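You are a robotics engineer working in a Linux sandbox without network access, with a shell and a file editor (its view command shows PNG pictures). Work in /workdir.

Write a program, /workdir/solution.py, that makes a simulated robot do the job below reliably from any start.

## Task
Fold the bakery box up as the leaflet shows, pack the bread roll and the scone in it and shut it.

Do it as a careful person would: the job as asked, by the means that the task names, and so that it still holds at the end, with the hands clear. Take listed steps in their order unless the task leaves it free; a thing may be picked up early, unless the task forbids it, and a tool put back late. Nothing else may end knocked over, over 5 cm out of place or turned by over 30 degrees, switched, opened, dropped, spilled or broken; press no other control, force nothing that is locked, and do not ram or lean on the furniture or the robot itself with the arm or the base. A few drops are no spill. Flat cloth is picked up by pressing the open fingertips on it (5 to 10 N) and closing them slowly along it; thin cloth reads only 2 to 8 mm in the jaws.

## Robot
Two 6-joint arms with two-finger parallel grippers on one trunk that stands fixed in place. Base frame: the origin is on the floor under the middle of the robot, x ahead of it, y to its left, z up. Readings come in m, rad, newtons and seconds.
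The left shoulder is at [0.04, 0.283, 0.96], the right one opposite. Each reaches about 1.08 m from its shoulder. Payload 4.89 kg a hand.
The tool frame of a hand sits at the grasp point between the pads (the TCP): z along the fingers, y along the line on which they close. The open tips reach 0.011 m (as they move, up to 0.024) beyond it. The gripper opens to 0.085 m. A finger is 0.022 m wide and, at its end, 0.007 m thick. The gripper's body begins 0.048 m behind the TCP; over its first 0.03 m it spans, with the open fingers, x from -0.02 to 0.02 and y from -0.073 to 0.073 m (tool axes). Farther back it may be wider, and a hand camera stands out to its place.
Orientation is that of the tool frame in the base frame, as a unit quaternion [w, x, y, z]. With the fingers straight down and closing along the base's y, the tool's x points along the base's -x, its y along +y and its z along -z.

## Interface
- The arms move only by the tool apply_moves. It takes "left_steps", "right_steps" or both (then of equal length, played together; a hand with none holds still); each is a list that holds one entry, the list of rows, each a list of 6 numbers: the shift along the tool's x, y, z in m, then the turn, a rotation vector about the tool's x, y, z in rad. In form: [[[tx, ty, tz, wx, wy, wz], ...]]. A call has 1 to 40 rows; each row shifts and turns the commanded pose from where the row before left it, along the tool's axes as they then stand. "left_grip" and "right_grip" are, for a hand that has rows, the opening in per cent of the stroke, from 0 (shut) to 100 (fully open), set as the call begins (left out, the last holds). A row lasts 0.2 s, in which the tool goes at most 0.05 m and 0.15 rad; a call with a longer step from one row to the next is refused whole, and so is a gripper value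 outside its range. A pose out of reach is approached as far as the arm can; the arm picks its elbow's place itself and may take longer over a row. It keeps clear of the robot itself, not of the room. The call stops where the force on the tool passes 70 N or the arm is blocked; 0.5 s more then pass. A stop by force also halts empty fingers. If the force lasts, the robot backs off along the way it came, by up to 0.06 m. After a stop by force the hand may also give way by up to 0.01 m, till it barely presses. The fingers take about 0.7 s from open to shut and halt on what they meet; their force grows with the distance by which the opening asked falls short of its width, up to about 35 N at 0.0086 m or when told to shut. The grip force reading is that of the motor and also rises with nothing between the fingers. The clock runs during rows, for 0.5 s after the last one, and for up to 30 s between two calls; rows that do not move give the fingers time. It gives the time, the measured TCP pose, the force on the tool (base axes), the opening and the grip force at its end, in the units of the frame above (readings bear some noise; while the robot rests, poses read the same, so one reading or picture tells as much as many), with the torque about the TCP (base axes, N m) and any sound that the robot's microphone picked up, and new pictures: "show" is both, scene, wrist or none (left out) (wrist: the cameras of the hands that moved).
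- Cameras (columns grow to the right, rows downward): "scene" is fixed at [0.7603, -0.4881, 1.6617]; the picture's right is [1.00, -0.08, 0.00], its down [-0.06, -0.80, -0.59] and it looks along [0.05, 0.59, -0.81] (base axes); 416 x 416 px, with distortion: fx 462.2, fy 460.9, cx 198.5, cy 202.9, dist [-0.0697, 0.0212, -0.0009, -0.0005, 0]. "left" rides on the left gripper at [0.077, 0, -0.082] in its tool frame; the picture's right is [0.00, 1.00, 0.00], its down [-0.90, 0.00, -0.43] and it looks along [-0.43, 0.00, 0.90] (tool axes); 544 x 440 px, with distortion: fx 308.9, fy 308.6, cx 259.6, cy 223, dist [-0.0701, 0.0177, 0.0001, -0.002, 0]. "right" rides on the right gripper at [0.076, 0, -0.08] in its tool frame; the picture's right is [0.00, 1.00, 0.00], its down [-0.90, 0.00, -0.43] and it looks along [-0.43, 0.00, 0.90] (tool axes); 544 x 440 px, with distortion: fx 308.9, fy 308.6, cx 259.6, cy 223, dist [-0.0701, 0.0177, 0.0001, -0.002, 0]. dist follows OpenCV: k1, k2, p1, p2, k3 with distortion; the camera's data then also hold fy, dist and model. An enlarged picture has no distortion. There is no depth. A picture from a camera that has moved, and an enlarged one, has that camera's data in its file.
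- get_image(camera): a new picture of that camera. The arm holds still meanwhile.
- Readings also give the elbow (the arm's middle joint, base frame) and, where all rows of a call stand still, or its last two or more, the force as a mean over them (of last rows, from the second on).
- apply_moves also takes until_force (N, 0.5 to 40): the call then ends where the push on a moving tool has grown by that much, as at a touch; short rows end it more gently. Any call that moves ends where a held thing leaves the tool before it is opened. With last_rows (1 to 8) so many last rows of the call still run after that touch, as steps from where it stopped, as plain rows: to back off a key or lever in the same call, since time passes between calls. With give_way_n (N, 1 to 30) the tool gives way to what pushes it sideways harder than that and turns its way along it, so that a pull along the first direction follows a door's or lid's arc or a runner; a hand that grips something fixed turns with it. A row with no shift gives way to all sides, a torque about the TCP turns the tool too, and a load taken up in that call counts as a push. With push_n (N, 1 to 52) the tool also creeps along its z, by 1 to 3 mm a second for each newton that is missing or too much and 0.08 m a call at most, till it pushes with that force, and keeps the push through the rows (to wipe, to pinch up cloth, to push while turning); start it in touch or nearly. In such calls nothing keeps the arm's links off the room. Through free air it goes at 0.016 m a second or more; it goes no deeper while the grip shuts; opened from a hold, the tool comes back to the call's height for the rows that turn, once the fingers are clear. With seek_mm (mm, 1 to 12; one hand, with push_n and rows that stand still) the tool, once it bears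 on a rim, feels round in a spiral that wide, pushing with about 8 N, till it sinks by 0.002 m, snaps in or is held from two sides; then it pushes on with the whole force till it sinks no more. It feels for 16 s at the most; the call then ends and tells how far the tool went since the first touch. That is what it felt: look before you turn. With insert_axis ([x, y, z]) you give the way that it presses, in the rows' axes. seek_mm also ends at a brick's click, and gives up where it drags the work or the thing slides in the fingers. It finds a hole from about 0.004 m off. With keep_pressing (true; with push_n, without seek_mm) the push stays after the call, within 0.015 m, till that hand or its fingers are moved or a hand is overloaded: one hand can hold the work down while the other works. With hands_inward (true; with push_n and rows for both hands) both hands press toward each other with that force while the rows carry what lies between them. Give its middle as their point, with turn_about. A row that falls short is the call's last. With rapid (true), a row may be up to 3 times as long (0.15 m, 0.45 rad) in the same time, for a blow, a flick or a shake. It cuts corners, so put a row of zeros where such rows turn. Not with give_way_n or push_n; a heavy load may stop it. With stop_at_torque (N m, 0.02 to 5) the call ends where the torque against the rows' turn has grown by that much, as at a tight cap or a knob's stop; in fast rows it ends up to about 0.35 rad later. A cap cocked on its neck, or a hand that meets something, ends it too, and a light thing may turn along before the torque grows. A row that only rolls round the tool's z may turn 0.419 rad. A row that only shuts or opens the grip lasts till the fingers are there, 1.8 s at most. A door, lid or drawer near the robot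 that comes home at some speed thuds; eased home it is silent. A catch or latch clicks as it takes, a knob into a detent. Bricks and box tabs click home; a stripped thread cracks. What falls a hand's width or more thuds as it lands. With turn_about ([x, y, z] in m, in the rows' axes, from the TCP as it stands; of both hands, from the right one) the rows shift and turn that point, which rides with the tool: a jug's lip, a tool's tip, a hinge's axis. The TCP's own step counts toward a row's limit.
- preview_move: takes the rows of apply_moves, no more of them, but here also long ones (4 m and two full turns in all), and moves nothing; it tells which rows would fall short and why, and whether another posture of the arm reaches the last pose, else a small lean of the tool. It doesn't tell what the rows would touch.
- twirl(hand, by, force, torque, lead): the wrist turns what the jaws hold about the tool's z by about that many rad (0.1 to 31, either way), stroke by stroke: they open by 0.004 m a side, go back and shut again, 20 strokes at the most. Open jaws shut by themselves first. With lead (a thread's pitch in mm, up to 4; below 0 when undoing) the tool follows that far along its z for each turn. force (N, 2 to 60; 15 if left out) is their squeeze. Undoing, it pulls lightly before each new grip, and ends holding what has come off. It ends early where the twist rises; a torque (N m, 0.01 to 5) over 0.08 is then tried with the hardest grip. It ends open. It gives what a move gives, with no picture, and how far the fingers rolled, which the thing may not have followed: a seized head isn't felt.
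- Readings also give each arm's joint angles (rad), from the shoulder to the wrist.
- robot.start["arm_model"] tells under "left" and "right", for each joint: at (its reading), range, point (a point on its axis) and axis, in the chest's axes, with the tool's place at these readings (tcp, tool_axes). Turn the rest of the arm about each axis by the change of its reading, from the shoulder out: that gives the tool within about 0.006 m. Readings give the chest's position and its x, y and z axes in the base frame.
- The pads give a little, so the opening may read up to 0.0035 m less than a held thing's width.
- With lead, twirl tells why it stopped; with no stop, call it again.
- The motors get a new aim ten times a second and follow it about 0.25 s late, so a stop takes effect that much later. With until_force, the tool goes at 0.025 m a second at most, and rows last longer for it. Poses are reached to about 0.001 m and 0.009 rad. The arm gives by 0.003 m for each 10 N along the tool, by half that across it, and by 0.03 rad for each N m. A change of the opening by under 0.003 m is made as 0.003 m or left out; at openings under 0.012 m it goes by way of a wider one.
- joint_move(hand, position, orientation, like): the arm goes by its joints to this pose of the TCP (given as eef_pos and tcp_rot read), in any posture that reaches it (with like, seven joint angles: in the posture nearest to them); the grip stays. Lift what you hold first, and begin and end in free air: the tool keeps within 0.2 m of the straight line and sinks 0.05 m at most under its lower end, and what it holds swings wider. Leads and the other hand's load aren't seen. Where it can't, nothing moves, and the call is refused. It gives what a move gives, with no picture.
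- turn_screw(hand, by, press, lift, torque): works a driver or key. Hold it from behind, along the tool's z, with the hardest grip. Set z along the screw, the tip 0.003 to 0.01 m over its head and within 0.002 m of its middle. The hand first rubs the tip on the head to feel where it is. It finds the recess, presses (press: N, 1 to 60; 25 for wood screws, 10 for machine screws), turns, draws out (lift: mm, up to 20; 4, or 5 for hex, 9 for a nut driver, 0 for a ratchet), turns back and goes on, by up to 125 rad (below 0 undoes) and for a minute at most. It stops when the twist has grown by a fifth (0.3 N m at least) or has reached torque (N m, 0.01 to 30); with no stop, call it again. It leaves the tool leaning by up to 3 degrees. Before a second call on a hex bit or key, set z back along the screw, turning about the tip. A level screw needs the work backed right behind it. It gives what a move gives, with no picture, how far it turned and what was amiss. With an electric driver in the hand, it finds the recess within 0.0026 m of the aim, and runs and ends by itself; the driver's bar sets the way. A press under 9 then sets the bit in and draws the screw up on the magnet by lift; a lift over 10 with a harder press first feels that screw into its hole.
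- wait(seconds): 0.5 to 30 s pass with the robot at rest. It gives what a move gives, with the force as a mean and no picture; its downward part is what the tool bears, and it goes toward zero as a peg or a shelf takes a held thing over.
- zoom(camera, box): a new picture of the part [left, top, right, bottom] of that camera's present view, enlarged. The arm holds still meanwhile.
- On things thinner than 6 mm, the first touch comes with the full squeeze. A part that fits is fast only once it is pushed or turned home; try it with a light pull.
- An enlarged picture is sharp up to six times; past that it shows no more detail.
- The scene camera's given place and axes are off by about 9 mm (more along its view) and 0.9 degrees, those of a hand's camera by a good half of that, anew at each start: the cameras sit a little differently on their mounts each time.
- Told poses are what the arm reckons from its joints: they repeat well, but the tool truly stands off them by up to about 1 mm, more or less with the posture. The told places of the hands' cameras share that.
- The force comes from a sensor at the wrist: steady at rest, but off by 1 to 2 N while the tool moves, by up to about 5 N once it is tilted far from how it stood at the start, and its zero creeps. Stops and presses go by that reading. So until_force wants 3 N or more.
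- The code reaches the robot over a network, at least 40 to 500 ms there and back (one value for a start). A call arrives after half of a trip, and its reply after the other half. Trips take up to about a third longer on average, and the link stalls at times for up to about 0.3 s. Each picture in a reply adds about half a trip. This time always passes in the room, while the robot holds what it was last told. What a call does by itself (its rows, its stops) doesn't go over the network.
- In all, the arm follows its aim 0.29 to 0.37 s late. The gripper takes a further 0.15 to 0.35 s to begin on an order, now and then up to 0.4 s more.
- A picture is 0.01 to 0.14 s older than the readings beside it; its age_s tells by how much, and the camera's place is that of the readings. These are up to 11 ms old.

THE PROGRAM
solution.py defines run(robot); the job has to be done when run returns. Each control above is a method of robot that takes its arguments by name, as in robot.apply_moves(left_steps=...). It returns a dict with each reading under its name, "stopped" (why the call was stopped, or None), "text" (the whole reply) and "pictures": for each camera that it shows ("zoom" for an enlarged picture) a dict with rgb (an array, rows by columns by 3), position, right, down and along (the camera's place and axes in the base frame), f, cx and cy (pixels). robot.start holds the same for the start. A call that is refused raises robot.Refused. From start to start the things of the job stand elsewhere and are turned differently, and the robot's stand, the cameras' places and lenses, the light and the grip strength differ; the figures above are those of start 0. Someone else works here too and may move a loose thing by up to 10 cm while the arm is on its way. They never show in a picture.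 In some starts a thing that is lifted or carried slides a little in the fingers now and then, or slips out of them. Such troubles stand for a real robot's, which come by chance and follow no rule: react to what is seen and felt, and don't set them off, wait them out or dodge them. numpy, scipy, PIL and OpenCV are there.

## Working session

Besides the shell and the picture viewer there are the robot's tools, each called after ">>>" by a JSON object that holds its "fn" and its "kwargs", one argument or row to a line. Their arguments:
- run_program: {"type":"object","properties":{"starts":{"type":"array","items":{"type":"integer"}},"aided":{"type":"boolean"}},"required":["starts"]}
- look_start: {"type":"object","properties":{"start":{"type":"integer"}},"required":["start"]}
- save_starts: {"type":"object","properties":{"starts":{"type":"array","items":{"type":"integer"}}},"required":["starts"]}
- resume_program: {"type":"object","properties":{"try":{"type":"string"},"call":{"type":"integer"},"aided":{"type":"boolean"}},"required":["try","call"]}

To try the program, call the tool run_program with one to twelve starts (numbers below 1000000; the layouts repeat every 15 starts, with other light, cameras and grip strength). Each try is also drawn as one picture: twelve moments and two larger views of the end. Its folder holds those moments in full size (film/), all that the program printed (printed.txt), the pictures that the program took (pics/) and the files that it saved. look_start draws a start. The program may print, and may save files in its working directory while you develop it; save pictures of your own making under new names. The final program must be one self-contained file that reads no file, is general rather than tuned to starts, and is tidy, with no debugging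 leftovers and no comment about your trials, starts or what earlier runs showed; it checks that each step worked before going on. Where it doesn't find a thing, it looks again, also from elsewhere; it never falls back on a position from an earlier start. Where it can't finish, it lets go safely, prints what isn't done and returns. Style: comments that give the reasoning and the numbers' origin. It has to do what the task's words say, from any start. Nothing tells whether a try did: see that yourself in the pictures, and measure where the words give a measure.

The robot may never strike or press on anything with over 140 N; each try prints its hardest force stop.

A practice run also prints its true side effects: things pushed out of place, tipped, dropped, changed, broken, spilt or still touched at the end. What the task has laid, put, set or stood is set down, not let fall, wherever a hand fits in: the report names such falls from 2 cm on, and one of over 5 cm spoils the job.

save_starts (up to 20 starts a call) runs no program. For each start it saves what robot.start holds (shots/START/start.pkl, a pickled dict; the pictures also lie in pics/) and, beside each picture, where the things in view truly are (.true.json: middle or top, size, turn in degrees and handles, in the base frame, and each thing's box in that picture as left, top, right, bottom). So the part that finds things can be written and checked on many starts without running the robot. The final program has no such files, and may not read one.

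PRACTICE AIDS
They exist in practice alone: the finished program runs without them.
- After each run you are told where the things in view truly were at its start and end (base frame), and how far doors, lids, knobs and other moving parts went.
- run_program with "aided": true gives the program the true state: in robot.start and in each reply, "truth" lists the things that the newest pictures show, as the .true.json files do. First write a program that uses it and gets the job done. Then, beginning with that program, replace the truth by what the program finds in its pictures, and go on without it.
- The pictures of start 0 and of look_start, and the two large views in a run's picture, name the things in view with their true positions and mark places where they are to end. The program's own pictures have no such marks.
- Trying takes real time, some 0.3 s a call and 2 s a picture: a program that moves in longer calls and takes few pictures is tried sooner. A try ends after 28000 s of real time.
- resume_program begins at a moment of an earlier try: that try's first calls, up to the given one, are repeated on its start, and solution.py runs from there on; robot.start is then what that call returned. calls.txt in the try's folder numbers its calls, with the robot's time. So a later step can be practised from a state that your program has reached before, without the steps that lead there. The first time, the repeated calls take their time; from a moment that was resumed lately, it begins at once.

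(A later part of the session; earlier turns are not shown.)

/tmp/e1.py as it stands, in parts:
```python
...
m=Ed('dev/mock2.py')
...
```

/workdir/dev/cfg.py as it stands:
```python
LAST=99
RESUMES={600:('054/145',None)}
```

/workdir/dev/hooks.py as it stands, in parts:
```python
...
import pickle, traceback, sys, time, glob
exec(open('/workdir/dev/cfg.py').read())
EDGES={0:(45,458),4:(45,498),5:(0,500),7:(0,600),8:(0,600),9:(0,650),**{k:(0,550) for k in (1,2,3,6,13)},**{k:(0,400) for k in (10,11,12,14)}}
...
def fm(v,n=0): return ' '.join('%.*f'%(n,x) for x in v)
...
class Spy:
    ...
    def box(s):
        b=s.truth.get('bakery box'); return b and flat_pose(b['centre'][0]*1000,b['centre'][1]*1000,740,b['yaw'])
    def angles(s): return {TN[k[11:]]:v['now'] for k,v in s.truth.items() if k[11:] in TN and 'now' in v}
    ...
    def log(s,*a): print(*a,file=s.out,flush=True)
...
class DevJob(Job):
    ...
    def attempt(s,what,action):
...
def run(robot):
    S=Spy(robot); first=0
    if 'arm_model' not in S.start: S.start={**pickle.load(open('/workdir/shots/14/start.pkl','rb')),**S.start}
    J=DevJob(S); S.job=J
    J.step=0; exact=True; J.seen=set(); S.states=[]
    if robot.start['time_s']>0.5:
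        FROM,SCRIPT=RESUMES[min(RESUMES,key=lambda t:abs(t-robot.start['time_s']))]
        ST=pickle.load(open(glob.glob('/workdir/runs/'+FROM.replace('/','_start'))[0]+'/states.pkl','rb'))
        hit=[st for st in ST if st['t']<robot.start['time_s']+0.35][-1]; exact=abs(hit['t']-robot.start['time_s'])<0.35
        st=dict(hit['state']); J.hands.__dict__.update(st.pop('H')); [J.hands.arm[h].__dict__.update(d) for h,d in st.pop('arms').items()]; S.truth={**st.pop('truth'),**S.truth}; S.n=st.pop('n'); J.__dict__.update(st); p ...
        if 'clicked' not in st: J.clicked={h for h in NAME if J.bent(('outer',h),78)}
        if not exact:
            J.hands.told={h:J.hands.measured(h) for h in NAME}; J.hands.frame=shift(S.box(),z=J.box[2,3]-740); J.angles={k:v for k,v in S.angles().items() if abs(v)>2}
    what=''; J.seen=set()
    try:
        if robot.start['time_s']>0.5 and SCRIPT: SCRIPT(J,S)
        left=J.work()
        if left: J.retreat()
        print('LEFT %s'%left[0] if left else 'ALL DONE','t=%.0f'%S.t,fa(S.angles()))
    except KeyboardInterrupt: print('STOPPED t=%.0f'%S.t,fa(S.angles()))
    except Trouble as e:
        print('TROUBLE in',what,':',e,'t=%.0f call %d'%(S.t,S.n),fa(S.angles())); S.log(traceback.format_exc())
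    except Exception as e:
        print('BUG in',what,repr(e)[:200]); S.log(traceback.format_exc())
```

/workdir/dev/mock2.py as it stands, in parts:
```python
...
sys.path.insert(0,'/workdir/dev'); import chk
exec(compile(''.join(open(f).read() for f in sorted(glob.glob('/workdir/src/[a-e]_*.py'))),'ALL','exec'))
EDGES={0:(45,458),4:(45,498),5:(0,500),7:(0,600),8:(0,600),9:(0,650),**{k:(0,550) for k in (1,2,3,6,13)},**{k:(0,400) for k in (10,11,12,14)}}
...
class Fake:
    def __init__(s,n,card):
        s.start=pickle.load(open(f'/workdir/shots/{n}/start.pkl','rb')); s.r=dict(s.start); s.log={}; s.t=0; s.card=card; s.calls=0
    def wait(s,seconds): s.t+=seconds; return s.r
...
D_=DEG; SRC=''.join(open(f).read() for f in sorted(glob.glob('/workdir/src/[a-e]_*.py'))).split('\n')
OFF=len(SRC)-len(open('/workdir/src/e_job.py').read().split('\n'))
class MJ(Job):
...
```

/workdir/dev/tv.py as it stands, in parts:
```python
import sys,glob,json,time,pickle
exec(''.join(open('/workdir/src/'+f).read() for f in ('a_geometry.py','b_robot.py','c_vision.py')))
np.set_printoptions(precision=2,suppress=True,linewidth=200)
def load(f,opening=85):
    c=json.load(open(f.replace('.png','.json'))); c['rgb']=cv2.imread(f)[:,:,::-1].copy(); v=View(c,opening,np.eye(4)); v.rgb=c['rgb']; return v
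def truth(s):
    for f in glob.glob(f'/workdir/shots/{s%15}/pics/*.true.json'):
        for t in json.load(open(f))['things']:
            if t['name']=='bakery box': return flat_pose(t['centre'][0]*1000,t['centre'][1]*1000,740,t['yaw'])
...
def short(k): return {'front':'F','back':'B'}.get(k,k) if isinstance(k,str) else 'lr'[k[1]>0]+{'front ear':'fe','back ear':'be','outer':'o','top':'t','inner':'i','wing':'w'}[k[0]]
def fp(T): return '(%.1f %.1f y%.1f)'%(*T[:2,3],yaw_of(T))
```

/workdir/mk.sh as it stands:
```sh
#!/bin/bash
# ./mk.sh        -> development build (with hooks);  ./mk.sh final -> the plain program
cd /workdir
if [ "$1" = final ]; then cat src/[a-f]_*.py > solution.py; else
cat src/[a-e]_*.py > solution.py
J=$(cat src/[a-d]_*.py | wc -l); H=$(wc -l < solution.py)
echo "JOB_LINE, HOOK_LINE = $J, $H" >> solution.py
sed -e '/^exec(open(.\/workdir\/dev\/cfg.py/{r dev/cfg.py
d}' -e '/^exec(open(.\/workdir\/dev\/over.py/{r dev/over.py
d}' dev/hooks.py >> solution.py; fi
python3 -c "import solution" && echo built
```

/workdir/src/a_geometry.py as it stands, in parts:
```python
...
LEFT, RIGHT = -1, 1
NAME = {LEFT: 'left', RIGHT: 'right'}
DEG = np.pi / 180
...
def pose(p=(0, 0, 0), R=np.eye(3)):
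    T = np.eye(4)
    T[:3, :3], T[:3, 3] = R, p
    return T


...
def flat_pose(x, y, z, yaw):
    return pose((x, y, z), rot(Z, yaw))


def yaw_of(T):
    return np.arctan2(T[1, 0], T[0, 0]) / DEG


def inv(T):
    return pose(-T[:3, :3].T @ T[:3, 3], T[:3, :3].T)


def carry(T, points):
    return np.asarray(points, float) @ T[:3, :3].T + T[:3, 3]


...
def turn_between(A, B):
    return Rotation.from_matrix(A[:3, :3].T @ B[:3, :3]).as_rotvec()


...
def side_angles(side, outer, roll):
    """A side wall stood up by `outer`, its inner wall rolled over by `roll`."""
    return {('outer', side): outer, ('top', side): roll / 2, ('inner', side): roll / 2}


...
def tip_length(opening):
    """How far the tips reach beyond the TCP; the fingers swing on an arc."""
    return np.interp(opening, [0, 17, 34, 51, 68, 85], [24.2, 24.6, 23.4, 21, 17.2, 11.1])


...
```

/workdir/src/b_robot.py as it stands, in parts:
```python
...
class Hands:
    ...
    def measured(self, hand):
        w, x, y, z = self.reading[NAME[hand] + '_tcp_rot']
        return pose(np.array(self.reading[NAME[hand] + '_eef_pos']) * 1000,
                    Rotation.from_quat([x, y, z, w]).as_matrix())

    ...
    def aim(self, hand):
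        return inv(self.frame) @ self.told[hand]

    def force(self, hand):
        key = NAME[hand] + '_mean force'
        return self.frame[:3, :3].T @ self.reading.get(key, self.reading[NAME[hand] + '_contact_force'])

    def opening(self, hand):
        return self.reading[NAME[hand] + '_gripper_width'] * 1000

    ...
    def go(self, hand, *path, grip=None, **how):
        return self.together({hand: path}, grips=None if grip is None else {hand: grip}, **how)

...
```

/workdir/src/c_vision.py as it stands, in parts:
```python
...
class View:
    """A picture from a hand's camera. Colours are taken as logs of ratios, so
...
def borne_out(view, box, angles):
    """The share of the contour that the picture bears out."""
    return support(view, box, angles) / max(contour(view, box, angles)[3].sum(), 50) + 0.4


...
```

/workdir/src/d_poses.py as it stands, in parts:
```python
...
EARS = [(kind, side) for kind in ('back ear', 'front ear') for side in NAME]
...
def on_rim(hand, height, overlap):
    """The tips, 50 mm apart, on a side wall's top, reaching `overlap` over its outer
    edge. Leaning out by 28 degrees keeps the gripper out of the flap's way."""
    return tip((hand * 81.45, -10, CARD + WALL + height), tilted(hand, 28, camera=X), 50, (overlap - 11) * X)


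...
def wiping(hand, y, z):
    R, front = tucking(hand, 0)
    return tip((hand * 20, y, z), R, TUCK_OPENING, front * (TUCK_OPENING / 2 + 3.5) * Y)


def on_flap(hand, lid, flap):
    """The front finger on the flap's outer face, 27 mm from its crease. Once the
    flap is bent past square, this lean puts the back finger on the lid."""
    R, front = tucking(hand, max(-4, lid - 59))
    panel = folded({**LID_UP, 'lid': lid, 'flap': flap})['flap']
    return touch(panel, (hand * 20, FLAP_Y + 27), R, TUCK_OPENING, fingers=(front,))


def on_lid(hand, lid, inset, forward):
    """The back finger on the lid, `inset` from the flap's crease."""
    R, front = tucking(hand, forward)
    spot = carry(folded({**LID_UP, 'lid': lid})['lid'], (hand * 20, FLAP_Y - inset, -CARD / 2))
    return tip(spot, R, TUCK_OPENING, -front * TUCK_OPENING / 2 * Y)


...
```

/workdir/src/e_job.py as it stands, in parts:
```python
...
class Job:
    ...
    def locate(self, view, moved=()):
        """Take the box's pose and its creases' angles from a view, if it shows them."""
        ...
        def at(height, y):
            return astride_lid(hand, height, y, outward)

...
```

```bash
cd /workdir && cat src/b_robot.py; sed -n '/^def astride_lid/,/^def lid_reach/p' src/d_poses.py; grep -n "^def \|^[A-Z_]* = " src/d_poses.py
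```

```text
# --------------------------------------------------------------------- the arms

class Arm:
    """Kinematics of one arm, to judge poses before they are asked for."""
    JOINTS = [0, 1, 3, 4, 5, 6]  # the readings' third joint is fixed

    def __init__(self, start, hand):
        model, chest = start['arm_model'][NAME[hand]], np.array(start['chest position'])
        self.home, self.range = (np.array(model[key])[self.JOINTS] for key in ('at', 'range'))
        self.points = (np.array(model['point'])[self.JOINTS] + chest) * 1000
        self.axes = np.array([unit(axis) for axis in np.array(model['axis'])[self.JOINTS]])
        self.tool = pose((model['tcp'] + chest) * 1000, axes(model['tool_axes'][2], np.array(model['tool_axes'][0])))

    def forward(self, q):
        """The tool's pose, and the joints' places and axes, at the angles q."""
        M, points, directions = np.eye(4), [], []
        for point, axis, angle in zip(self.points, self.axes, q - self.home):
            M = M @ hinge(point, axis, angle / DEG)
            points.append(carry(M, point))
            directions.append(M[:3, :3] @ axis)
        return M @ self.tool, np.array(points), np.array(directions)

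    def solve(self, T):
        """Joint angles for a tool pose in the arm's starting posture, and what
        is missed (mm, with a turn counted at a lever of 300 mm)."""
        q = self.home.copy()
        for _ in range(40):
            now, points, directions = self.forward(q)
            miss = np.r_[T[:3, 3] - now[:3, 3], 300 * now[:3, :3] @ turn_between(now, T)]
            if np.linalg.norm(miss) < 0.2:
                break
            J = np.r_[np.cross(directions, now[:3, 3] - points).T, 300 * directions.T]
            step = J.T @ np.linalg.solve(J @ J.T + 100 * np.eye(6), miss)
            q += step * min(1, 0.5 / np.abs(step).max())
            q[:5] = np.clip(q[:5], *self.range[:5].T)
            q[5] = (q[5] + np.pi) % (2 * np.pi) - np.pi
        return q, np.linalg.norm(miss)

    def strain(self, T, walls=()):
        """0 for a comfortable pose, about 1 for one on the verge of failing:
        the elbow nearly straight or folded, the wrist near its end or its
        singular posture, or the forearm near the trunk or a wall."""
        q, miss = self.solve(T)
        if miss > 1:
            return 10
        points = self.forward(q)[1][2:]
        # The robot keeps its wrists about 70 mm from the part of its trunk at x < 160, z < 780.
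        trunk = np.hypot(np.maximum(points[:, 0] - 160, 0), np.maximum(points[:, 2] - 780, 0)).min()
        # The links and their housings reach 45 mm from the joints.
        room = min((offset - (points @ normal).max() - 45 for normal, offset in walls), default=np.inf)
        # At an elbow bend of 159 degrees the wrist meets the shoulder.
        over = [(40 - q[2] / DEG) / 25, (q[2] / DEG - 149) / 9, (abs(q[5]) / DEG - 155) / 18,
                (0.55 - abs(np.sin(q[4]))) / 0.3, (110 - trunk) / 45, (60 - room) / 45]
        return np.sum(np.maximum(over, 0) ** 2)


class Hands:
    """Moves the hands through poses given in `frame` (the box's pose in the
    base frame) and keeps track of what they were last told."""

    def __init__(self, robot):
        self.robot = robot
        self.reading = robot.start
        self.arm = {hand: Arm(robot.start, hand) for hand in NAME}
        self.frame = np.eye(4)
        self.told = {hand: self.measured(hand) for hand in NAME}
        self.clicks = 0

    def note(self, reply):
        if 'left_eef_pos' in reply:
            self.reading = reply
        self.clicks += 'click' in str(reply.get('heard'))
        return reply

    def measured(self, hand):
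        w, x, y, z = self.reading[NAME[hand] + '_tcp_rot']
        return pose(np.array(self.reading[NAME[hand] + '_eef_pos']) * 1000,
                    Rotation.from_quat([x, y, z, w]).as_matrix())

    def at(self, hand):
        return inv(self.frame) @ self.measured(hand)

    def aim(self, hand):
        return inv(self.frame) @ self.told[hand]

    def force(self, hand):
        key = NAME[hand] + '_mean force'
        return self.frame[:3, :3].T @ self.reading.get(key, self.reading[NAME[hand] + '_contact_force'])

    def opening(self, hand):
        return self.reading[NAME[hand] + '_gripper_width'] * 1000

    def squeeze(self, hand):
        return self.reading[NAME[hand] + '_finger_force']

    def wait(self, seconds):
        self.note(self.robot.wait(seconds=seconds))

    def rows(self, paths, step, turn):
        """The hands' paths, cut into rows of at most `step` and `turn` that
        pass the waypoints together."""
        rows = {hand: [self.told[hand]] for hand in paths}
        for i in range(max(map(len, paths.values()))):
            legs = {hand: (rows[hand][-1], path[min(i, len(path) - 1)]) for hand, path in paths.items()}
            count = int(max(np.max(np.divide(gap(*leg), (step, turn))) for leg in legs.values()) + 0.999) or 1
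            for hand, leg in legs.items():
                rows[hand] += [blend(*leg, (k + 1) / count) for k in range(count)]
        return {hand: poses[1:] for hand, poses in rows.items()}

    def together(self, paths, step=40, turn=7.5, grips=None, rest=0, until=None, carrying=False):
        """Play {hand: poses}, then stand still for `rest` rows. Returns False
        where the move ends early, at a touch of `until` N or because what is
        being carried is lost."""
        paths = {hand: [self.frame @ T for T in path] for hand, path in paths.items()}
        rows = {hand: poses + poses[-1:] * rest for hand, poses in self.rows(paths, step, turn).items()}
        hitches = 0
        while any(rows.values()):
            call = {'until_force': until} if until else {}
            for hand, poses in rows.items():
                steps = [inv(A) @ B for A, B in zip([self.told[hand]] + poses, poses[:40])]
                call[NAME[hand] + '_steps'] = [[[*map(float, S[:3, 3] / 1000), *map(float, turn_between(np.eye(4), S))]
                                                for S in steps]]
                if grips and hand in grips:
                    call[NAME[hand] + '_grip'] = float(np.clip(grips[hand] / 0.85, 0, 100))
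                self.told[hand] = poses[:40][-1]
            stopped, grips = self.note(self.robot.apply_moves(**call))['stopped'], None
            if not stopped:
                rows = {hand: poses[40:] for hand, poses in rows.items()}
                continue
            # A stop sets both hands' aims to where they stand.
            meant, self.told = self.told, {hand: self.measured(hand) for hand in NAME}
            let_go = 'left the tool' in stopped
            if (let_go and carrying) or (until and 'as much as was asked' in stopped):
                return False
            hitches += 1
            if not let_go or hitches > 3:
                raise Trouble(stopped)
            # Card that leaves the fingertips stops the call as well. That is meant to
            # happen, so go on from there, with the other hand pressing as before.
            done = int(stopped.split('row ')[1].split()[0]) - 1
            rows = self.rows({hand: rows[hand][done:] if hand in rows else [meant[hand]] for hand in NAME},
                             step + 1, turn + 0.5)
        for hand in paths:
            distance, angle = gap(self.measured(hand), self.told[hand])
            if distance > 3 + np.linalg.norm(self.force(hand)) / 2 or angle > 10:
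                self.told[hand] = self.measured(hand)  # an arm that falls short takes its aim with it
            if distance > 25 or angle > 10:
                raise Trouble(f'the {NAME[hand]} hand falls {distance:.0f} mm short of a pose')
        return True

    def go(self, hand, *path, grip=None, **how):
        return self.together({hand: path}, grips=None if grip is None else {hand: grip}, **how)

    def grip(self, hand, opening, **how):
        return self.go(hand, self.aim(hand), grip=opening, rest=5, **how)

    def rise(self, hand, height):
        if self.aim(hand)[2, 3] < height - 1:
            self.go(hand, shift(self.aim(hand), z=height - self.aim(hand)[2, 3]))

    def travel(self, hand, goal, **how):
        """Straight through free air. The tool turns as it would if the joints
        went evenly, so that the wrist never has to pass its end."""
        arm, start = self.arm[hand], self.aim(hand)
        q0 = np.array(self.reading[NAME[hand] + '_joint angles'])[Arm.JOINTS]
        q1, miss = arm.solve(self.frame @ goal)
        if miss > 1:
            raise Trouble(f'a pose is out of the {NAME[hand]} arm\'s reach')
        count = int(np.abs(q1 - q0)[3:].max() / 0.5) + 1
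        path = [pose(blend(start, goal, t)[:3, 3], self.frame[:3, :3].T @ arm.forward(q0 + (q1 - q0) * t)[0][:3, :3])
                for t in np.arange(1, count) / count]
        return self.go(hand, *path, goal, **how)

    def reach(self, hand, goal, height, **how):
        """Up to `height`, across and down to the goal."""
        self.rise(hand, height)
        self.travel(hand, shift(goal, z=max(0, height - goal[2, 3])), **how)
        if goal[2, 3] < height:
            self.go(hand, goal)
def astride_lid(hand, height, y, outward):
    """The fingers either side of the upright lid, `height` above its crease."""
    return tip((hand * (25 + outward / 5), 51 + y, CARD / 2 + WALL + height + outward / 12),
               tilted(hand, outward, camera=X))


def astride_flap(hand, lid, flap):
    """The fingers, 6 mm apart, either side of the flap, from its far end."""
    panel = folded({**LID_UP, 'lid': lid, 'flap': flap})['flap']
    return tip(carry(panel, (hand * 25, FLAP_Y + 16, 0)), axes(-panel[:3, 1], hand * X), 6)


def on_rim(hand, height, overlap):
    """The tips, 50 mm apart, on a side wall's top, reaching `overlap` over its outer
    edge. Leaning out by 28 degrees keeps the gripper out of the flap's way."""
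    return tip((hand * 81.45, -10, CARD + WALL + height), tilted(hand, 28, camera=X), 50, (overlap - 11) * X)


def before_flap(hand, lid, flap):
    """The side of the shut fingers against the flap's far edge, 18 mm above their tips."""
    edge = carry(folded({**LID_UP, 'lid': lid, 'flap': flap})['flap'], (hand * 20, FLAP_Y + 48, 0))
    return tip(edge - (0, 13, 18), tilted(hand, camera=X))


TUCK_OPENING = 46  # so wide that the back finger stays off the lid while the front one bends the flap


def tucking(hand, forward):
    """Axes of the hand that shuts the lid, and the sign of its front finger."""
    R = tilted(hand, 0, forward, X)
    return R, -np.sign(R[1, 1])


def wiping(hand, y, z):
    R, front = tucking(hand, 0)
    return tip((hand * 20, y, z), R, TUCK_OPENING, front * (TUCK_OPENING / 2 + 3.5) * Y)


def on_flap(hand, lid, flap):
    """The front finger on the flap's outer face, 27 mm from its crease. Once the
    flap is bent past square, this lean puts the back finger on the lid."""
    R, front = tucking(hand, max(-4, lid - 59))
    panel = folded({**LID_UP, 'lid': lid, 'flap': flap})['flap']
    return touch(panel, (hand * 20, FLAP_Y + 27), R, TUCK_OPENING, fingers=(front,))


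def on_lid(hand, lid, inset, forward):
    """The back finger on the lid, `inset` from the flap's crease."""
    R, front = tucking(hand, forward)
    spot = carry(folded({**LID_UP, 'lid': lid})['lid'], (hand * 20, FLAP_Y - inset, -CARD / 2))
    return tip(spot, R, TUCK_OPENING, -front * TUCK_OPENING / 2 * Y)


def body_reach(lead):
    """The poses that ask most of the arms while the body is folded."""
    poses = [(-lead, shift(push(-lead, 'back', 0, rock=45, clear=20), -lead * 90)), (lead, clamp(lead, -5, 45)),
             (lead, shift(push(lead, 'front', 0), 0, -32, -28))]
    for hand in NAME:
        poses += [(hand, shift(beside_ear(hand, kind, UPRIGHT, True), z=60)) for kind in ('back ear', 'front ear')]
        poses += [(hand, beside_side(hand, -52)), (hand, under_side(hand, 0, -44, 30, 8))]
    return poses + [(-lead, shift(push(-lead, 'front', 62), -lead * 20, -30, 50))]


def lid_reach(packer, lead):
8:OVERHANG = 22  # while the body is folded, the table's edge lies this far in front of the box's middle
9:UPRIGHT = {'front': 85, 'back': 83}  # where the walls come to rest after their first bend
10:EARS = [(kind, side) for kind in ('back ear', 'front ear') for side in NAME]
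11:LID_UP = {'back': 90, 'lid': 0}      # the lid, while it is held
15:PUSHES = {
35:def rocked(angle):
40:def push(hand, kind, angle, others={}, rock=0, clear=0):
49:def beside_ear(hand, kind, walls, far):
55:def behind_front(hand, y):
60:def tilted(hand, outward=0, forward=0, camera=-Y):
65:def clamp(hand, height, rock=0):
71:def low_pin(hand, height):
76:def side_pin(hand, height):
81:def straddle(hand, height):
86:def under_side(hand, angle, y, outward, forward):
93:def beside_side(hand, y):
98:def behind_side(hand, outer, roll, radius, outward, opening):
104:def around_side(hand, roll, outward):
112:def cupping(hand, x, z):
117:def on_top(hand, height):
123:GRIP_HEIGHT = 5
124:SET_HEIGHT = 13  # with the tips this high, the knuckles just clear the walls
125:OVER_WALL = 85   # and this high, a pastry passes 20 mm over them
127:SPOTS = [(-28, 14, 0), (31, -4, 22), (-31, -4, -22), (31, 16, -22), (-31, 16, 22)]
130:def holding(place, height, turn, forward=0, opening=52):
137:def tips_height(T):
142:def inside(place):
146:def astride_lid(hand, height, y, outward):
152:def astride_flap(hand, lid, flap):
158:def on_rim(hand, height, overlap):
164:def before_flap(hand, lid, flap):
170:TUCK_OPENING = 46  # so wide that the back finger stays off the lid while the front one bends the flap
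173:def tucking(hand, forward):
179:def wiping(hand, y, z):
184:def on_flap(hand, lid, flap):
192:def on_lid(hand, lid, inset, forward):
199:def body_reach(lead):
209:def lid_reach(packer, lead):
```

>>> {"fn": "save_starts", "kwargs": {
  "starts": [166]
}}

```text
shots/166: start.pkl, pics/000_scene.true.json, pics/000_right.true.json, pics/000_left.true.json
```

```bash
cd /workdir && cat > dev/restate.py <<'E'
"""Rebuild a final-build try's state from its pictures: python3 dev/restate.py RUN/START"""
import sys,glob,json,pickle
exec(''.join(open('/workdir/src/'+f).read() for f in ('a_geometry.py','b_robot.py','c_vision.py','d_poses.py','e_job.py')))
np.set_printoptions(precision=2,suppress=True,linewidth=200)
def short(k): return {'front':'F','back':'B'}.get(k,k) if isinstance(k,str) else 'lr'[k[1]>0]+{'front ear':'fe','back ear':'be','outer':'o','top':'t','inner':'i','wing':'w'}[k[0]]
def fp(T): return '(%.1f %.1f y%.1f)'%(*T[:2,3],yaw_of(T))
def fa(a): return ' '.join('%s%.0f'%(short(k),v) for k,v in a.items() if k in('lid','flap') or k[0]=='wing')
class R:
    def __init__(s,n): s.start=pickle.load(open(f'/workdir/shots/{n}/start.pkl','rb'))
def make(run,n):
    d=f'/workdir/runs/{run}_start{n}'; J=Job(R(n))
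    def V(name,op=85):
        f=f'{d}/pics/{name}.png'; c=json.load(open(f.replace('.png','.json'))); c['rgb']=cv2.imread(f)[:,:,::-1].copy()
        v=View(c,op,J.mounts[LEFT if 'left' in name else RIGHT]); v.rgb=c['rgb']; return v
    return J,V,d
def calibrate(J,V,names,guess):
    it=iter(names); J.look_at_box=lambda *a,**k:V(next(it)); J.hands.frame=guess; J.edge_view=V(names[0]); J.calibrate()
    print('calib',fp(J.box),[(m[:3,3].round(1)) for m in J.mounts.values()])
def closed_body():
    a={'front':89.5,'back':89.5,**dict.fromkeys(EARS,89.5)}
    for h in NAME: a.update(side_angles(h,89.5,180))
    return a
E
cat > /tmp/u5.py <<'E'
exec(open('/workdir/dev/restate.py').read())
J,V,d=make('058',166)
calibrate(J,V,['046_left','050_left','054_left','060_right','064_right','068_right'],flat_pose(612,10,740,-90))
J.edge=flat_pose(550,0,740,-90)
J.clicked={LEFT,RIGHT}; J.angles={**closed_body(),'lid':-16}; J.hands.frame=flat_pose(628,0,740,-90)
for name,moved,upd in (('342_right',(),{}),('386_right',(),{}),('406_left',('lid',('wing',RIGHT)),{('wing',RIGHT):95,'lid':-11}),('426_right',('lid',('wing',LEFT)),{('wing',LEFT):95,'lid':-11}),('448_right',('lid','flap'),dict(flap=58,lid=-8)),
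   ('473_right',('lid','flap'),dict(lid=90,flap=90)),('476_right',('lid','flap'),dict(lid=90,flap=90)),('495_right',('lid','flap'),dict(lid=10,flap=50)),('499_right',('lid','flap'),dict(lid=10,flap=50))):
    J.angles.update(upd); v=V(name); ok=J.locate(v,moved); print(name,ok,fp(J.box),fa(J.angles),'q%.2f'%borne_out(v,J.box,J.angles))
    if name=='448_right':
        J.packed=[np.array([-28,14,20.]),np.array([25,14,20.])]; J.table_felt=True; J.lead=RIGHT; J.stand=pose((0,22,0)); J.berth=inv(J.edge)@J.box
        st=dict({k:v for k,v in J.__dict__.items() if k not in('hands','edge_view','look_at_box')},H=dict(frame=J.box,clicks=2),arms={h:a.__dict__ for h,a in J.hands.arm.items()},truth={},n=394)
        pickle.dump([dict(t=976.1,state=st)],open(d+'/states.pkl','wb'))
E
python3 /tmp/u5.py; sed -n 394,470p runs/058_start166/calls.txt | awk '{printf "%s:%s%s ",$1,$2,($4=="apply_moves"?"":$4)}'
```

```text
calib (607.6 20.3 y-89.3) [array([-2.7, -2.1, -4.2]), array([ 2.4, -0.3,  0.7])]
342_right True (624.7 32.1 y-89.8) lid-17 q0.85
386_right True (624.6 30.9 y-89.5) lid-17 q0.86
406_left True (621.1 33.0 y-89.1) lid-7 rw94 q0.89
426_right True (620.5 30.8 y-89.0) lid-6 rw96 lw90 q0.82
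448_right True (625.9 30.1 y-89.0) lid-9 rw95 lw89 flap55 q0.92
473_right True (619.2 23.1 y-90.4) lid57 rw95 lw89 flap53 q0.77
476_right True (619.1 23.0 y-90.2) lid56 rw92 lw89 flap29 q0.91
495_right True (622.6 20.3 y-89.6) lid48 rw92 lw89 flap42 q0.69
499_right True (623.0 17.8 y-89.6) lid58 rw100 lw89 flap35 q0.88
394:976.1get_image 395:987.0 396:990.9 397:992.3 398:994.9 399:997.4 400:1000.0 401:1002.6 402:1004.5 403:1005.8 404:1007.5 405:1011.2 406:1012.5 407:1014.4 408:1015.7 409:1028.4wait 410:1031.5 411:1032.9 412:1034.4 413:1038.2 414:1039.7 415:1043.8 416:1045.9 417:1046.1get_image 418:1074.3 419:1076.3 420:1076.5get_image 421:1092.6 422:1095.8 423:1096.9 424:1100.8 425:1102.3 426:1105.2 427:1107.4 428:1108.5 429:1115.8 430:1128.5wait 431:1132.3 432:1133.7 433:1135.6 434:1137.1 435:1141.1 436:1145.2 437:1147.3 438:1147.5get_image 439:1161.5 440:1163.6 441:1164.0get_image 442:1173.5 443:1177.4 444:1178.9 445:1181.5 446:1183.1 447:1184.9 448:1186.8 449:1188.5 450:1190.2 451:1193.8 452:1195.3 453:1197.2 454:1198.5 455:1211.2wait 456:1214.3 457:1215.6 458:1216.7 459:1218.2 460:1222.2 461:1223.7 462:1227.5 463:1229.6 464:1229.8get_image 465:1254.6 466:1256.7 467:1256.8get_image 468:1272.6 469:1276.4 470:1277.7 
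```

```bash
cd /workdir && python3 - <<'E'
p='dev/hooks.py'; s=open(p).read()
s=s.replace("        if 'clicked' not in st: J.clicked","        if 'told' not in hit['state']['H']: J.hands.told={h:J.hands.measured(h) for h in NAME}\n        if 'clicked' not in st: J.clicked")
open(p,'w').write(s)
open('dev/cfg.py','w').write('''LAST=99
def twice(J,S):
    for _ in range(2): J.attempt('shut the lid',J.shut)
    raise KeyboardInterrupt
RESUMES={976:('058/166',twice)}
''')
E
./mk.sh
```

```text
built
```

>>> {"fn": "resume_program", "kwargs": {
  "try": "058_start166",
  "call": 394,
  "aided": true
}}

```text
start 166: the program ran to its end; ended at 1134 s after 42 calls; force stops 0; side effects: none; picture: runs/060_start166/film.png
truly, at the start (base frame, m): bakery box middle [0.695, 0.02, 0.741], turned -72.0 degrees; bread roll middle [0.788, -0.329, 0.768], turned 14.0 degrees; bakery box inside top [0.698, 0.021, 0.742], turned -72.0 degrees; scone middle [0.881, -0.305, 0.768], turned 14.0 degrees; bakery box left wall top middle [0.651, 0.15, 0.741], turned to -0.0 degrees (shut 90.0, open 0.0); bakery box left inner wall middle [0.642, 0.177, 0.741], turned to -0.0 degrees (shut 90.0, open 0.0); bakery box left outer wall middle [0.661, 0.122, 0.741], turned to -0.0 degrees (shut 90.0, open 0.0); bakery box left front ear middle [0.591, 0.091, 0.741], turned to -0.0 degrees (shut 90.0, open 0.0); bakery box left back ear middle [0.735, 0.139, 0.741], turned to 0.0 degrees (shut 90.0, open 0.0); bakery box front wall middle [0.621, -0.005, 0.741], turned to 0.0 degrees (shut 90.0, open 0.0); bakery box back wall middle [0.769, 0.044, 0.741], turned to -0.0 degrees (shut 90.0, open 0.0); bakery box left lid wing middle [0.814, 0.157, 0.741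], turned to 0.0 degrees (shut 90.0, open 0.0); bakery box lid middle [0.842, 0.068, 0.741], turned to -0.0 degrees (shut 90.0, open 0.0); bakery box right front ear middle [0.654, -0.1, 0.741], turned to -0.0 degrees (shut 90.0, open 0.0); bakery box right outer wall middle [0.729, -0.083, 0.741], turned to -0.0 degrees (shut 90.0, open 0.0); bakery box right back ear middle [0.799, -0.052, 0.741], turned to 0.0 degrees (shut 90.0, open 0.0)
truly, at the end (base frame, m): bakery box middle [0.622, 0.028, 0.741], turned -90.0 degrees; bakery box inside top [0.626, 0.028, 0.742], turned -90.0 degrees; scone middle [0.641, 0.005, 0.76], turned 30.0 degrees; bakery box right wall top middle [0.622, -0.051, 0.795], turned to 91.3 degrees (shut 90.0, open 0.0); bakery box left wall top middle [0.622, 0.107, 0.795], turned to 88.1 degrees (shut 90.0, open 0.0); bakery box right front ear middle [0.593, -0.05, 0.767], turned to 89.4 degrees (shut 90.0, open 0.0); bakery box left front ear middle [0.593, 0.107, 0.767], turned to 89.4 degrees (shut 90.0, open 0.0); bakery box right outer wall middle [0.622, -0.053, 0.768], turned to 89.5 degrees (shut 90.0, open 0.0); bakery box left outer wall middle [0.622, 0.109, 0.768], turned to 89.5 degrees (shut 90.0, open 0.0); bakery box right inner wall middle [0.622, -0.048, 0.769], turned to 88.0 degrees (shut 90.0, open 0.0); bakery box right lid wing middle [0.622, -0.042, 0.773], turned to 95.3 degrees (shut 90.0, open 0.0); bakery box left lid wing middle [0.622, 0.101, 0.773], turned to 89.8 degrees (shut 90.0, open 0.0); bakery box left inner wall middle [0.622, 0.104, 0.769], turned to 91.1 degrees (shut 90.0, open 0.0); bakery box right back ear middle [0.651, -0.05, 0.766], turned to 89.5 degrees (shut 90.0, open 0.0); bakery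 box left back ear middle [0.651, 0.107, 0.766], turned to 89.5 degrees (shut 90.0, open 0.0); cooling board middle [0.834, -0.317, 0.745], turned -76.0 degrees
truly, parts that move: bakery box left wall top turns from 90 (shut) to 0 (open) degrees: -0 at the start, -0 to 101.9 on the way, 88.1 at the end; bakery box left inner wall turns from 90 (shut) to 0 (open) degrees: -0 at the start, -0 to 105.3 on the way, 91.1 at the end; bakery box left outer wall turns from 90 (shut) to 0 (open) degrees: -0 at the start, -0 to 90.4 on the way, 89.5 at the end; bakery box left front ear turns from 90 (shut) to 0 (open) degrees: -0 at the start, -17 to 155.7 on the way, 89.4 at the end; bakery box left back ear turns from 90 (shut) to 0 (open) degrees: 0 at the start, -22.6 to 146 on the way, 89.5 at the end; bakery box front wall turns from 90 (shut) to 0 (open) degrees: 0 at the start, 0 to 145.3 on the way, 89.2 at the end; bakery box back wall turns from 90 (shut) to 0 (open) degrees: -0 at the start, -0.4 to 147.1 on the way, 91.2 at the end; bakery box left lid wing turns from 90 (shut) to 0 (open) degrees: 0 at the start, 0 to 152.7 on the way, 89.8 at the end
resumed True
again: shut the lid call 422 B90 F90 flap97 lid95 lo96 lw89 rw95 | true B91 F89 flap89 lid91 lw90 rw95
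STOPPED t=1134 B91 F89 flap89 lid91 lw90 rw95
```

```bash
cd /workdir && cut -c1-250 runs/060_start166/trace.txt | head -40
```

```text
===== 14 shut the lid 
395 980  attempt:808>shut:748>tuck:731 R[20 129 215] F[-1.6 -1.2 -0.7] w45.9/0.1 | B89 flap58 lid-12 lw90 rw95 ~lo (1.1 -3.9 0.0 y-0.0) 637 60 760; 640 7 760;
396 984  shut:748>tuck:732>hold_rim:682 L[-111 -9 83] F[0.0 0.4 0.4] w50.4/0.1 | B89 F90 flap58 lid-12 lw90 rw95 ~rbe ~ri ~ro
397 986  shut:748>tuck:732>hold_rim:683 L[-86 -9 57] F[-0.2 0.9 0.9] w50.4/0.0 | B89 F90 flap58 lid-12 lw90 rw95 ~rbe ~ri ~ro
398 988  shut:748>tuck:732>hold_rim:684 L[-85 -9 52] F[-0.7 -2.2 19.1] w52.1/4.0 | B89 F90 flap58 lid-12 lw90 rw95 ~rbe ~ri ~ro
399 991  attempt:808>shut:748>tuck:733 L[-85 -8 52] F[-1.3 -2.2 19.3] w51.2/4.1 R[20 128 132] F[-1.5 -0.9 -0.3] w45.9/0.0 | B89 F90 flap58 lid-12 lw90 rw95 ~rt ~ri ~ro
400 992  attempt:808>shut:748>tuck:735 L[-85 -8 52] F[-1.0 -1.4 19.2] w50.7/4.2 R[20 86 134] F[-1.5 0.2 -0.1] w45.9/0.0 | B91 F90 flap58 lid-2 lw90 rw95 ~rbe ~ri ~ro
401 994  attempt:808>shut:748>tuck:735 L[-85 -8 52] F[-1.3 -1.1 18.7] w50.7/3.6 R[20 47 132] F[-0.9 0.4 0.0] w45.6/0.1 | B91 F90 flap58 lid20 lw90 rw95 ~rbe ~ri ~ro
402 996  attempt:808>shut:748>tuck:735 L[-85 -8 52] F[-1.2 -1.4 19.0] w50.7/3.1 R[20 12 126] F[-0.6 0.6 0.2] w45.6/0.1 | B91 F90 flap58 lid40 lw90 rw95 ~rbe ~ri ~ro 637 60 760; 640 6 760;
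403 998  attempt:808>shut:748>tuck:735 L[-85 -8 52] F[-1.3 -1.6 18.5] w50.7/3.4 R[21 -21 117] F[-1.1 -0.3 0.3] w45.9/0.1 | B91 F90 flap58 lid46 lw90 rw95 ~rbe ~ri ~ro
404 1002  attempt:808>shut:748>tuck:737 L[-85 -8 52] F[-1.1 -1.0 18.5] w50.7/3.2 R[20 -18 68] F[-1.2 -1.2 1.8] w47.3/2.1 | B91 F90 flap123 lid67 lw90 rw95 ~B ~rbe ~ro 637 60 760; 641 6 760;
405 1003  attempt:808>shut:748>tuck:739 L[-85 -8 52] F[-1.1 -1.3 18.6] w50.7/3.9 R[20 -27 68] F[-0.2 1.1 2.1] w47.6/3.5 | B91 F90 flap110 lid70 lw90 rw95 ~B ~rbe ~ro (1.1 -3.9 0.0 y-1.0) 637 60 761; 640 6 760;
406 1005  attempt:808>shut:749 L[-86 -9 52] F[-1.8 -0.8 2.8] w49.3/0.7 R[21 -41 60] F[-0.9 -0.2 0.3] w45.9/0.1 | B91 F89 flap95 lid85 lw90 rw95 ~B ~rbe ~ri ~ro 637 60 760; 641 6 760; STOP stopped in row 4 (right hand): the held thing left the tool; t
407 1007  attempt:808>shut:749 L[-86 -9 51] F[-0.8 -1.0 19.1] w51.5/5.1 R[20 -43 57] F[-1.0 0.5 1.8] w46.5/0.8 | B91 F89 flap92 lid88 lw90 rw95 ~B ~rbe ~ri ~ro 638 59 760; 641 6 760;
408 1008  attempt:808>shut:751 L[-86 -9 51] F[-1.1 -0.9 18.8] w51.5/4.7 R[19 -44 53] F[-1.4 -0.1 1.5] w45.9/1.0 | B91 F89 flap89 lid91 lw90 rw95 ~B ~rbe ~ri ~ro
409 1021 wait attempt:808>shut:752 L[-86 -9 51] F[-1.3 -0.7 18.7] w51.5/5.0 | B91 F89 flap89 lid91 lw90 rw95 ~B ~rbe ~ri ~ro
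410 1024  attempt:808>shut:754 L[-86 -9 51] F[-1.3 -0.6 18.6] w51.2/4.5 R[20 -44 93] F[-1.4 -0.8 -0.5] w45.9/0.1 | B91 F89 flap89 lid91 lw90 rw95 ~B ~rbe ~ri ~ro
411 1025  attempt:808>shut:755 L[-86 -10 89] F[-0.6 0.3 -0.8] w49.3/0.1 | B91 F89 flap89 lid91 lw90 rw95 ~B ~rbe ~ri ~ro (2.1 -3.9 0.0 y-1.0) 638 59 760; 641 5 760; STOP stopped in row 2 (left hand): the held thing left the tool; the commanded pose i
412 1026  attempt:808>shut:755 L[-86 -10 91] F[-0.5 0.3 -1.0] w49.3/0.1 R[20 -44 93] F[-1.3 -0.4 -0.6] w45.9/0.0 | B91 F89 flap89 lid91 lw90 rw95 ~B ~rbe ~ri ~ro
413 1028  check:145>look_at_box:46>park:56 L[-86 -10 202] F[0.1 0.5 0.0] w49.3/0.0 | B91 F89 flap89 lid91 lw90 rw95 ~lbe ~li ~lo ~lfe
414 1032  check:145>look_at_box:46>park:56 L[-342 -80 239] F[0.6 0.6 -0.1] w85.1/0.0 | B91 F89 flap89 lid91 lw90 rw95 ~lbe ~li ~lo ~lfe
415 1033  check:145>look_at_box:48>look:41 R[21 -44 199] F[-1.4 -0.7 -0.5] w45.9/0.1 | B91 F89 flap89 lid91 lw90 rw95 ~lbe ~li ~lo ~lfe
416 1037  check:145>look_at_box:48>look:41 R[-0 43 232] F[-1.0 -0.6 -0.1] w84.8/0.2 | B91 F89 flap89 lid91 lw90 rw95 ~flap ~lfe ~F ~rfe
417 1039  check:145>look_at_box:48>look:42 R[-0 43 232] F[-1.0 -0.6 -0.1] w84.8/0.0 | B91 F89 flap89 lid91 lw90 rw95 ~flap ~lfe ~F ~rfe
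418 1039 PIC look_at_box:48>look:43>picture:33 | B91 F89 flap89 lid91 lw90 rw95 ~flap ~lfe ~F ~rfe
  # locate True q0.93 err (-0.9 -2.3 0.0 y0.2) flap65/89
419 1053  check:151>look_at_box:48>look:41 R[46 -25 262] F[-1.8 -1.0 -0.1] w84.8/0.0 | B91 F89 flap89 lid91 lw90 rw95 ~lbe ~li ~lo ~lfe (1.0 2.3 0.0 y-0.2) cpu12
420 1056  check:151>look_at_box:48>look:42 R[46 -25 262] F[-1.8 -0.8 -0.1] w84.8/0.0 | B91 F89 flap89 lid91 lw90 rw95 ~lbe ~li ~lo ~lfe
421 1056 PIC look_at_box:48>look:43>picture:33 | B91 F89 flap89 lid91 lw90 rw95 ~lbe ~li ~lo ~lfe
  # locate True q0.98 err (-1.3 -1.5 0.0 y0.3) lo96/90 lid95/91 flap97/89
422 1070  attempt:808>shut:757>park:56 R[339 -82 239] F[-1.7 -0.4 0.0] w84.8/0.1 | B91 F89 flap89 lid91 lw90 rw95 ~flap ~lid ~B ~F (1.3 1.5 0.0 y-0.3) cpu12
== done 14 call 422 box (620.5 29.3 740.0 y-89.7) B90 F90 flap97 lid95 lo96 lw89 rw95
===== 14 shut the lid 
423 1074  attempt:808>shut:744 R[20 -23 194] F[-0.8 -1.0 -0.2] w45.9/0.0 | B91 F89 flap89 lid91 lw90 rw95 ~lbe ~li ~lo ~lfe
424 1076  attempt:808>shut:744 R[20 -24 78] F[-1.5 -0.3 -0.1] w45.9/0.1 | B91 F89 flap89 lid91 lw90 rw95 ~lbe ~li ~lo ~lfe
425 1078  attempt:808>shut:749 R[20 -44 56] F[-1.5 0.1 0.0] w45.9/0.2 | B91 F89 flap89 lid91 lw90 rw95 ~lbe ~li ~lo ~lfe
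426 1079  attempt:808>shut:751 R[20 -44 53] F[-1.5 -0.2 -0.1] w45.9/0.1 | B91 F89 flap89 lid91 lw90 rw95 ~lbe ~li ~lo ~lfe
427 1092 wait attempt:808>shut:752 | B91 F89 flap89 lid91 lw90 rw95 ~lbe ~li ~lo ~lfe
428 1095  attempt:808>shut:754 R[20 -44 93] F[-1.3 -0.4 -0.4] w45.9/0.1 | B91 F89 flap89 lid91 lw90 rw95 ~lbe ~li ~lo ~lfe
429 1097  check:145>look_at_box:48>look:41 R[20 -44 198] F[-1.3 0.0 -0.2] w45.9/0.0 | B91 F89 flap89 lid91 lw90 rw95 ~lbe ~li ~lo ~lfe
```

```bash
cd /workdir && cat > dev/cfg.py <<'E'
LAST=99
def peek(J,S):
    H=J.hands; print(S.start.get('stopped'), '|', str(S.start.get('text'))[:300].replace('\n',' '))
    print('box in frame',fp(inv(H.frame)@S.box()),fa(S.angles()),S.truth['bakery box'].get('tilt'))
    for h in NAME: print(NAME[h],fm(carry(H.at(h),tip_length(H.opening(h))*Z),1),'F',fm(H.force(h),1),'w',H.opening(h), 'yaw',fm(turn_between(on_rim(LEFT,0,5.5) if h==LEFT else wiping(RIGHT,60,134),H.at(h))/DEG,1))
    raise KeyboardInterrupt
RESUMES={976:('058/166',peek)}
E
python3 - <<'E'
p='dev/hooks.py'; s=open(p).read()
s=s.replace("        if not exact:\n","        if not exact and 'told' in hit['state']['H']:\n")
open(p,'w').write(s)
E
./mk.sh
```

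```text
built
```

>>> {"fn": "resume_program", "kwargs": {
  "try": "058_start166",
  "call": 400,
  "aided": true
}}

```text
start 166: the program ran to its end; ended at 1000 s after 0 calls; force stops 0; side effects: rollbox left side is still touched; rollbox left roll is still touched; rollbox lid is still touched; picture: runs/061_start166/film.png
truly, at the start (base frame, m): bakery box middle [0.695, 0.02, 0.741], turned -72.0 degrees; bread roll middle [0.788, -0.329, 0.768], turned 14.0 degrees; bakery box inside top [0.698, 0.021, 0.742], turned -72.0 degrees; scone middle [0.881, -0.305, 0.768], turned 14.0 degrees; bakery box left wall top middle [0.651, 0.15, 0.741], turned to -0.0 degrees (shut 90.0, open 0.0); bakery box left inner wall middle [0.642, 0.177, 0.741], turned to -0.0 degrees (shut 90.0, open 0.0); bakery box left outer wall middle [0.661, 0.122, 0.741], turned to -0.0 degrees (shut 90.0, open 0.0); bakery box left front ear middle [0.591, 0.091, 0.741], turned to -0.0 degrees (shut 90.0, open 0.0); bakery box left back ear middle [0.735, 0.139, 0.741], turned to 0.0 degrees (shut 90.0, open 0.0); bakery box front wall middle [0.621, -0.005, 0.741], turned to 0.0 degrees (shut 90.0, open 0.0); bakery box back wall middle [0.769, 0.044, 0.741], turned to -0.0 degrees (shut 90.0, open 0.0); bakery box left lid wing middle [0.814, 0.157, 0.741], turned to 0.0 degrees (shut 90.0, open 0.0); bakery box lid middle [0.842, 0.068, 0.741], turned to -0.0 degrees (shut 90.0, open 0.0); bakery box right front ear middle [0.654, -0.1, 0.741], turned to -0.0 degrees (shut 90.0, open 0.0); bakery box right outer wall middle [0.729, -0.083, 0.741], turned to -0.0 degrees (shut 90.0, open 0.0); bakery box right back ear middle [0.799, -0.052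, 0.741], turned to 0.0 degrees (shut 90.0, open 0.0)
truly, at the end (base frame, m): bakery box middle [0.623, 0.029, 0.741], turned -89.0 degrees; bread roll middle [0.637, 0.06, 0.76], turned 11.0 degrees; bakery box inside top [0.627, 0.029, 0.742], turned -89.0 degrees; scone middle [0.641, 0.006, 0.76], turned 31.0 degrees; bakery box left wall top middle [0.622, 0.106, 0.795], turned to 88.0 degrees (shut 90.0, open 0.0); bakery box left outer wall middle [0.622, 0.109, 0.768], turned to 90.4 degrees (shut 90.0, open 0.0); bakery box left lid wing middle [0.654, 0.102, 0.847], turned to 89.8 degrees (shut 90.0, open 0.0); bakery box tuck flap middle [0.655, 0.029, 0.907], turned to 58.5 degrees (shut 90.0, open 0.0); bakery box lid middle [0.675, 0.029, 0.845], turned to -0.8 degrees (shut 90.0, open 0.0); bakery box right lid wing middle [0.656, -0.042, 0.847], turned to 95.3 degrees (shut 90.0, open 0.0); bakery box front wall middle [0.572, 0.028, 0.768], turned to 89.5 degrees (shut 90.0, open 0.0); bakery box back wall middle [0.674, 0.029, 0.768], turned to 90.0 degrees (shut 90.0, open 0.0); bakery box right wall top middle [0.624, -0.05, 0.795], turned to 91.3 degrees (shut 90.0, open 0.0); bakery box right back ear middle [0.653, -0.05, 0.766], turned to 89.4 degrees (shut 90.0, open 0.0); bakery box right inner wall middle [0.624, -0.047, 0.769], turned to 88.0 degrees (shut 90.0, open 0.0); bakery box right outer wall middle [0.624, -0.052, 0.768], turned to 89.5 degrees (shut 90.0, open 0.0)
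truly, parts that move: bakery box left wall top turns from 90 (shut) to 0 (open) degrees: -0 at the start, -0 to 88 on the way, 88 at the end; bakery box left inner wall turns from 90 (shut) to 0 (open) degrees: -0 at the start, -0 to 91.2 on the way, 91.2 at the end; bakery box left outer wall turns from 90 (shut) to 0 (open) degrees: -0 at the start, -0 to 90.4 on the way, 90.4 at the end; bakery box left front ear turns from 90 (shut) to 0 (open) degrees: -0 at the start, -0 to 90.2 on the way, 90.2 at the end; bakery box left back ear turns from 90 (shut) to 0 (open) degrees: 0 at the start, 0 to 0 on the way, 0 at the end; bakery box front wall turns from 90 (shut) to 0 (open) degrees: 0 at the start, 0 to 89.5 on the way, 89.5 at the end; bakery box back wall turns from 90 (shut) to 0 (open) degrees: -0 at the start, -0 to 90 on the way, 90 at the end; bakery box left lid wing turns from 90 (shut) to 0 (open) degrees: 0 at the start, 0 to 89.8 on the way, 89.8 at the end
resumed False
None | time_s: 1000.0 left_eef_pos: [0.6153, 0.1262, 0.8088] left_tcp_rot: [0.177, 0.68, 0.691, -0.173] left_contact_force: [0.1, 2.4, 14.4] left_ft_torque: [-0.21, 0.11, -0.14] left_gripper_width: 0.0524 left_finger_force: 2.9 left_joint angles: [0.079, 0.55, 0.0, 1.92, 2.522, 1.075, -1.463] left_elbow: [
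box in frame (1.1 -2.9 0.0 y-0.0) B90 F90 flap58 lw90 rw95 0
left -86.3 -8.8 50.6 F -2.4 0.1 14.4 w 52.400000000000006 yaw -0.0 -0.6 0.1
right 20.1 86.3 133.9 F -1.4 0.1 -0.3 w 45.900000000000006 yaw -0.1 -0.2 0.2
STOPPED t=1000 B90 F90 flap58 lw90 rw95
```

```bash
cd /workdir && cat > dev/cfg.py <<'E'
LAST=99
def replay(J,S):
    hands=J.hands; hand=RIGHT
    hands.told={LEFT:J.box@on_rim(LEFT,-9,5.5),RIGHT:J.box@wiping(hand,60,134)}
    for goal in (wiping(hand, 20, 132), wiping(hand, -15, 126), on_flap(hand, 46, 60)):
        hands.go(hand, goal, step=10); S.log('  # hold',hands.at(LEFT)[2,3]-hands.aim(LEFT)[2,3])
    for t in np.linspace(0, 1, 4): hands.go(hand, on_flap(hand, 46 + 4 * t, 60 + 56 * t),step=8)
    for lid in np.linspace(53, 70, 6): hands.go(hand, on_flap(hand, lid, 116),step=8)
    hands.go(hand, on_lid(hand, 72, 48, 10), on_lid(hand, 76, 43, 5), step=6)
    hands.go(hand, on_lid(hand, 82, 35, 2), on_lid(hand, 90, 28, -1), step=6, rest=1)
    raise KeyboardInterrupt
RESUMES={976:('058/166',replay)}
E
./mk.sh
```

```text
built
```

>>> {"fn": "resume_program", "kwargs": {
  "try": "058_start166",
  "call": 400,
  "aided": true
}}

```text
start 166: the program ran to its end; ended at 1022 s after 16 calls; force stops 0; side effects: rollbox on the floor; baked roll on the floor; baked scone on the floor; picture: runs/062_start166/film.png
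truly, at the start (base frame, m): bakery box middle [0.695, 0.02, 0.741], turned -72.0 degrees; bread roll middle [0.788, -0.329, 0.768], turned 14.0 degrees; bakery box inside top [0.698, 0.021, 0.742], turned -72.0 degrees; scone middle [0.881, -0.305, 0.768], turned 14.0 degrees; bakery box left wall top middle [0.651, 0.15, 0.741], turned to -0.0 degrees (shut 90.0, open 0.0); bakery box left inner wall middle [0.642, 0.177, 0.741], turned to -0.0 degrees (shut 90.0, open 0.0); bakery box left outer wall middle [0.661, 0.122, 0.741], turned to -0.0 degrees (shut 90.0, open 0.0); bakery box left front ear middle [0.591, 0.091, 0.741], turned to -0.0 degrees (shut 90.0, open 0.0); bakery box left back ear middle [0.735, 0.139, 0.741], turned to 0.0 degrees (shut 90.0, open 0.0); bakery box front wall middle [0.621, -0.005, 0.741], turned to 0.0 degrees (shut 90.0, open 0.0); bakery box back wall middle [0.769, 0.044, 0.741], turned to -0.0 degrees (shut 90.0, open 0.0); bakery box left lid wing middle [0.814, 0.157, 0.741], turned to 0.0 degrees (shut 90.0, open 0.0); bakery box lid middle [0.842, 0.068, 0.741], turned to -0.0 degrees (shut 90.0, open 0.0); bakery box right front ear middle [0.654, -0.1, 0.741], turned to -0.0 degrees (shut 90.0, open 0.0); bakery box right outer wall middle [0.729, -0.083, 0.741], turned to -0.0 degrees (shut 90.0, open 0.0); bakery box right back ear middle [0.799, -0.052, 0.741], turned to 0.0 degrees (shut 90.0, open 0.0)
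truly, at the end (base frame, m): bakery box middle [0.393, 0.11, 0.06], turned -123.0 degrees; bread roll middle [0.309, 0.242, 0.027], turned 109.0 degrees; bakery box inside top [0.392, 0.111, 0.063], turned -123.0 degrees; scone middle [0.259, 0.058, 0.017], turned -152.0 degrees; cooling board middle [0.834, -0.317, 0.745], turned -76.0 degrees
truly, parts that move: bakery box left wall top turns from 90 (shut) to 0 (open) degrees: -0 at the start, -0 to 88.1 on the way, 88.1 at the end; bakery box left inner wall turns from 90 (shut) to 0 (open) degrees: -0 at the start, -0 to -0 on the way, -0 at the end; bakery box left outer wall turns from 90 (shut) to 0 (open) degrees: -0 at the start, -0 to 90.4 on the way, 89.5 at the end; bakery box left front ear turns from 90 (shut) to 0 (open) degrees: -0 at the start, -0 to -0 on the way, -0 at the end; bakery box left back ear turns from 90 (shut) to 0 (open) degrees: 0 at the start, 0 to 0 on the way, 0 at the end; bakery box front wall turns from 90 (shut) to 0 (open) degrees: 0 at the start, 0 to 89.5 on the way, 89.5 at the end; bakery box back wall turns from 90 (shut) to 0 (open) degrees: -0 at the start, -0 to 91.4 on the way, 90.7 at the end; bakery box left lid wing turns from 90 (shut) to 0 (open) degrees: 0 at the start, 0 to 89.8 on the way, 89.7 at the end
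resumed False
STOPPED t=1022 B91 F90 flap58 lid12 lw90 rw95
```

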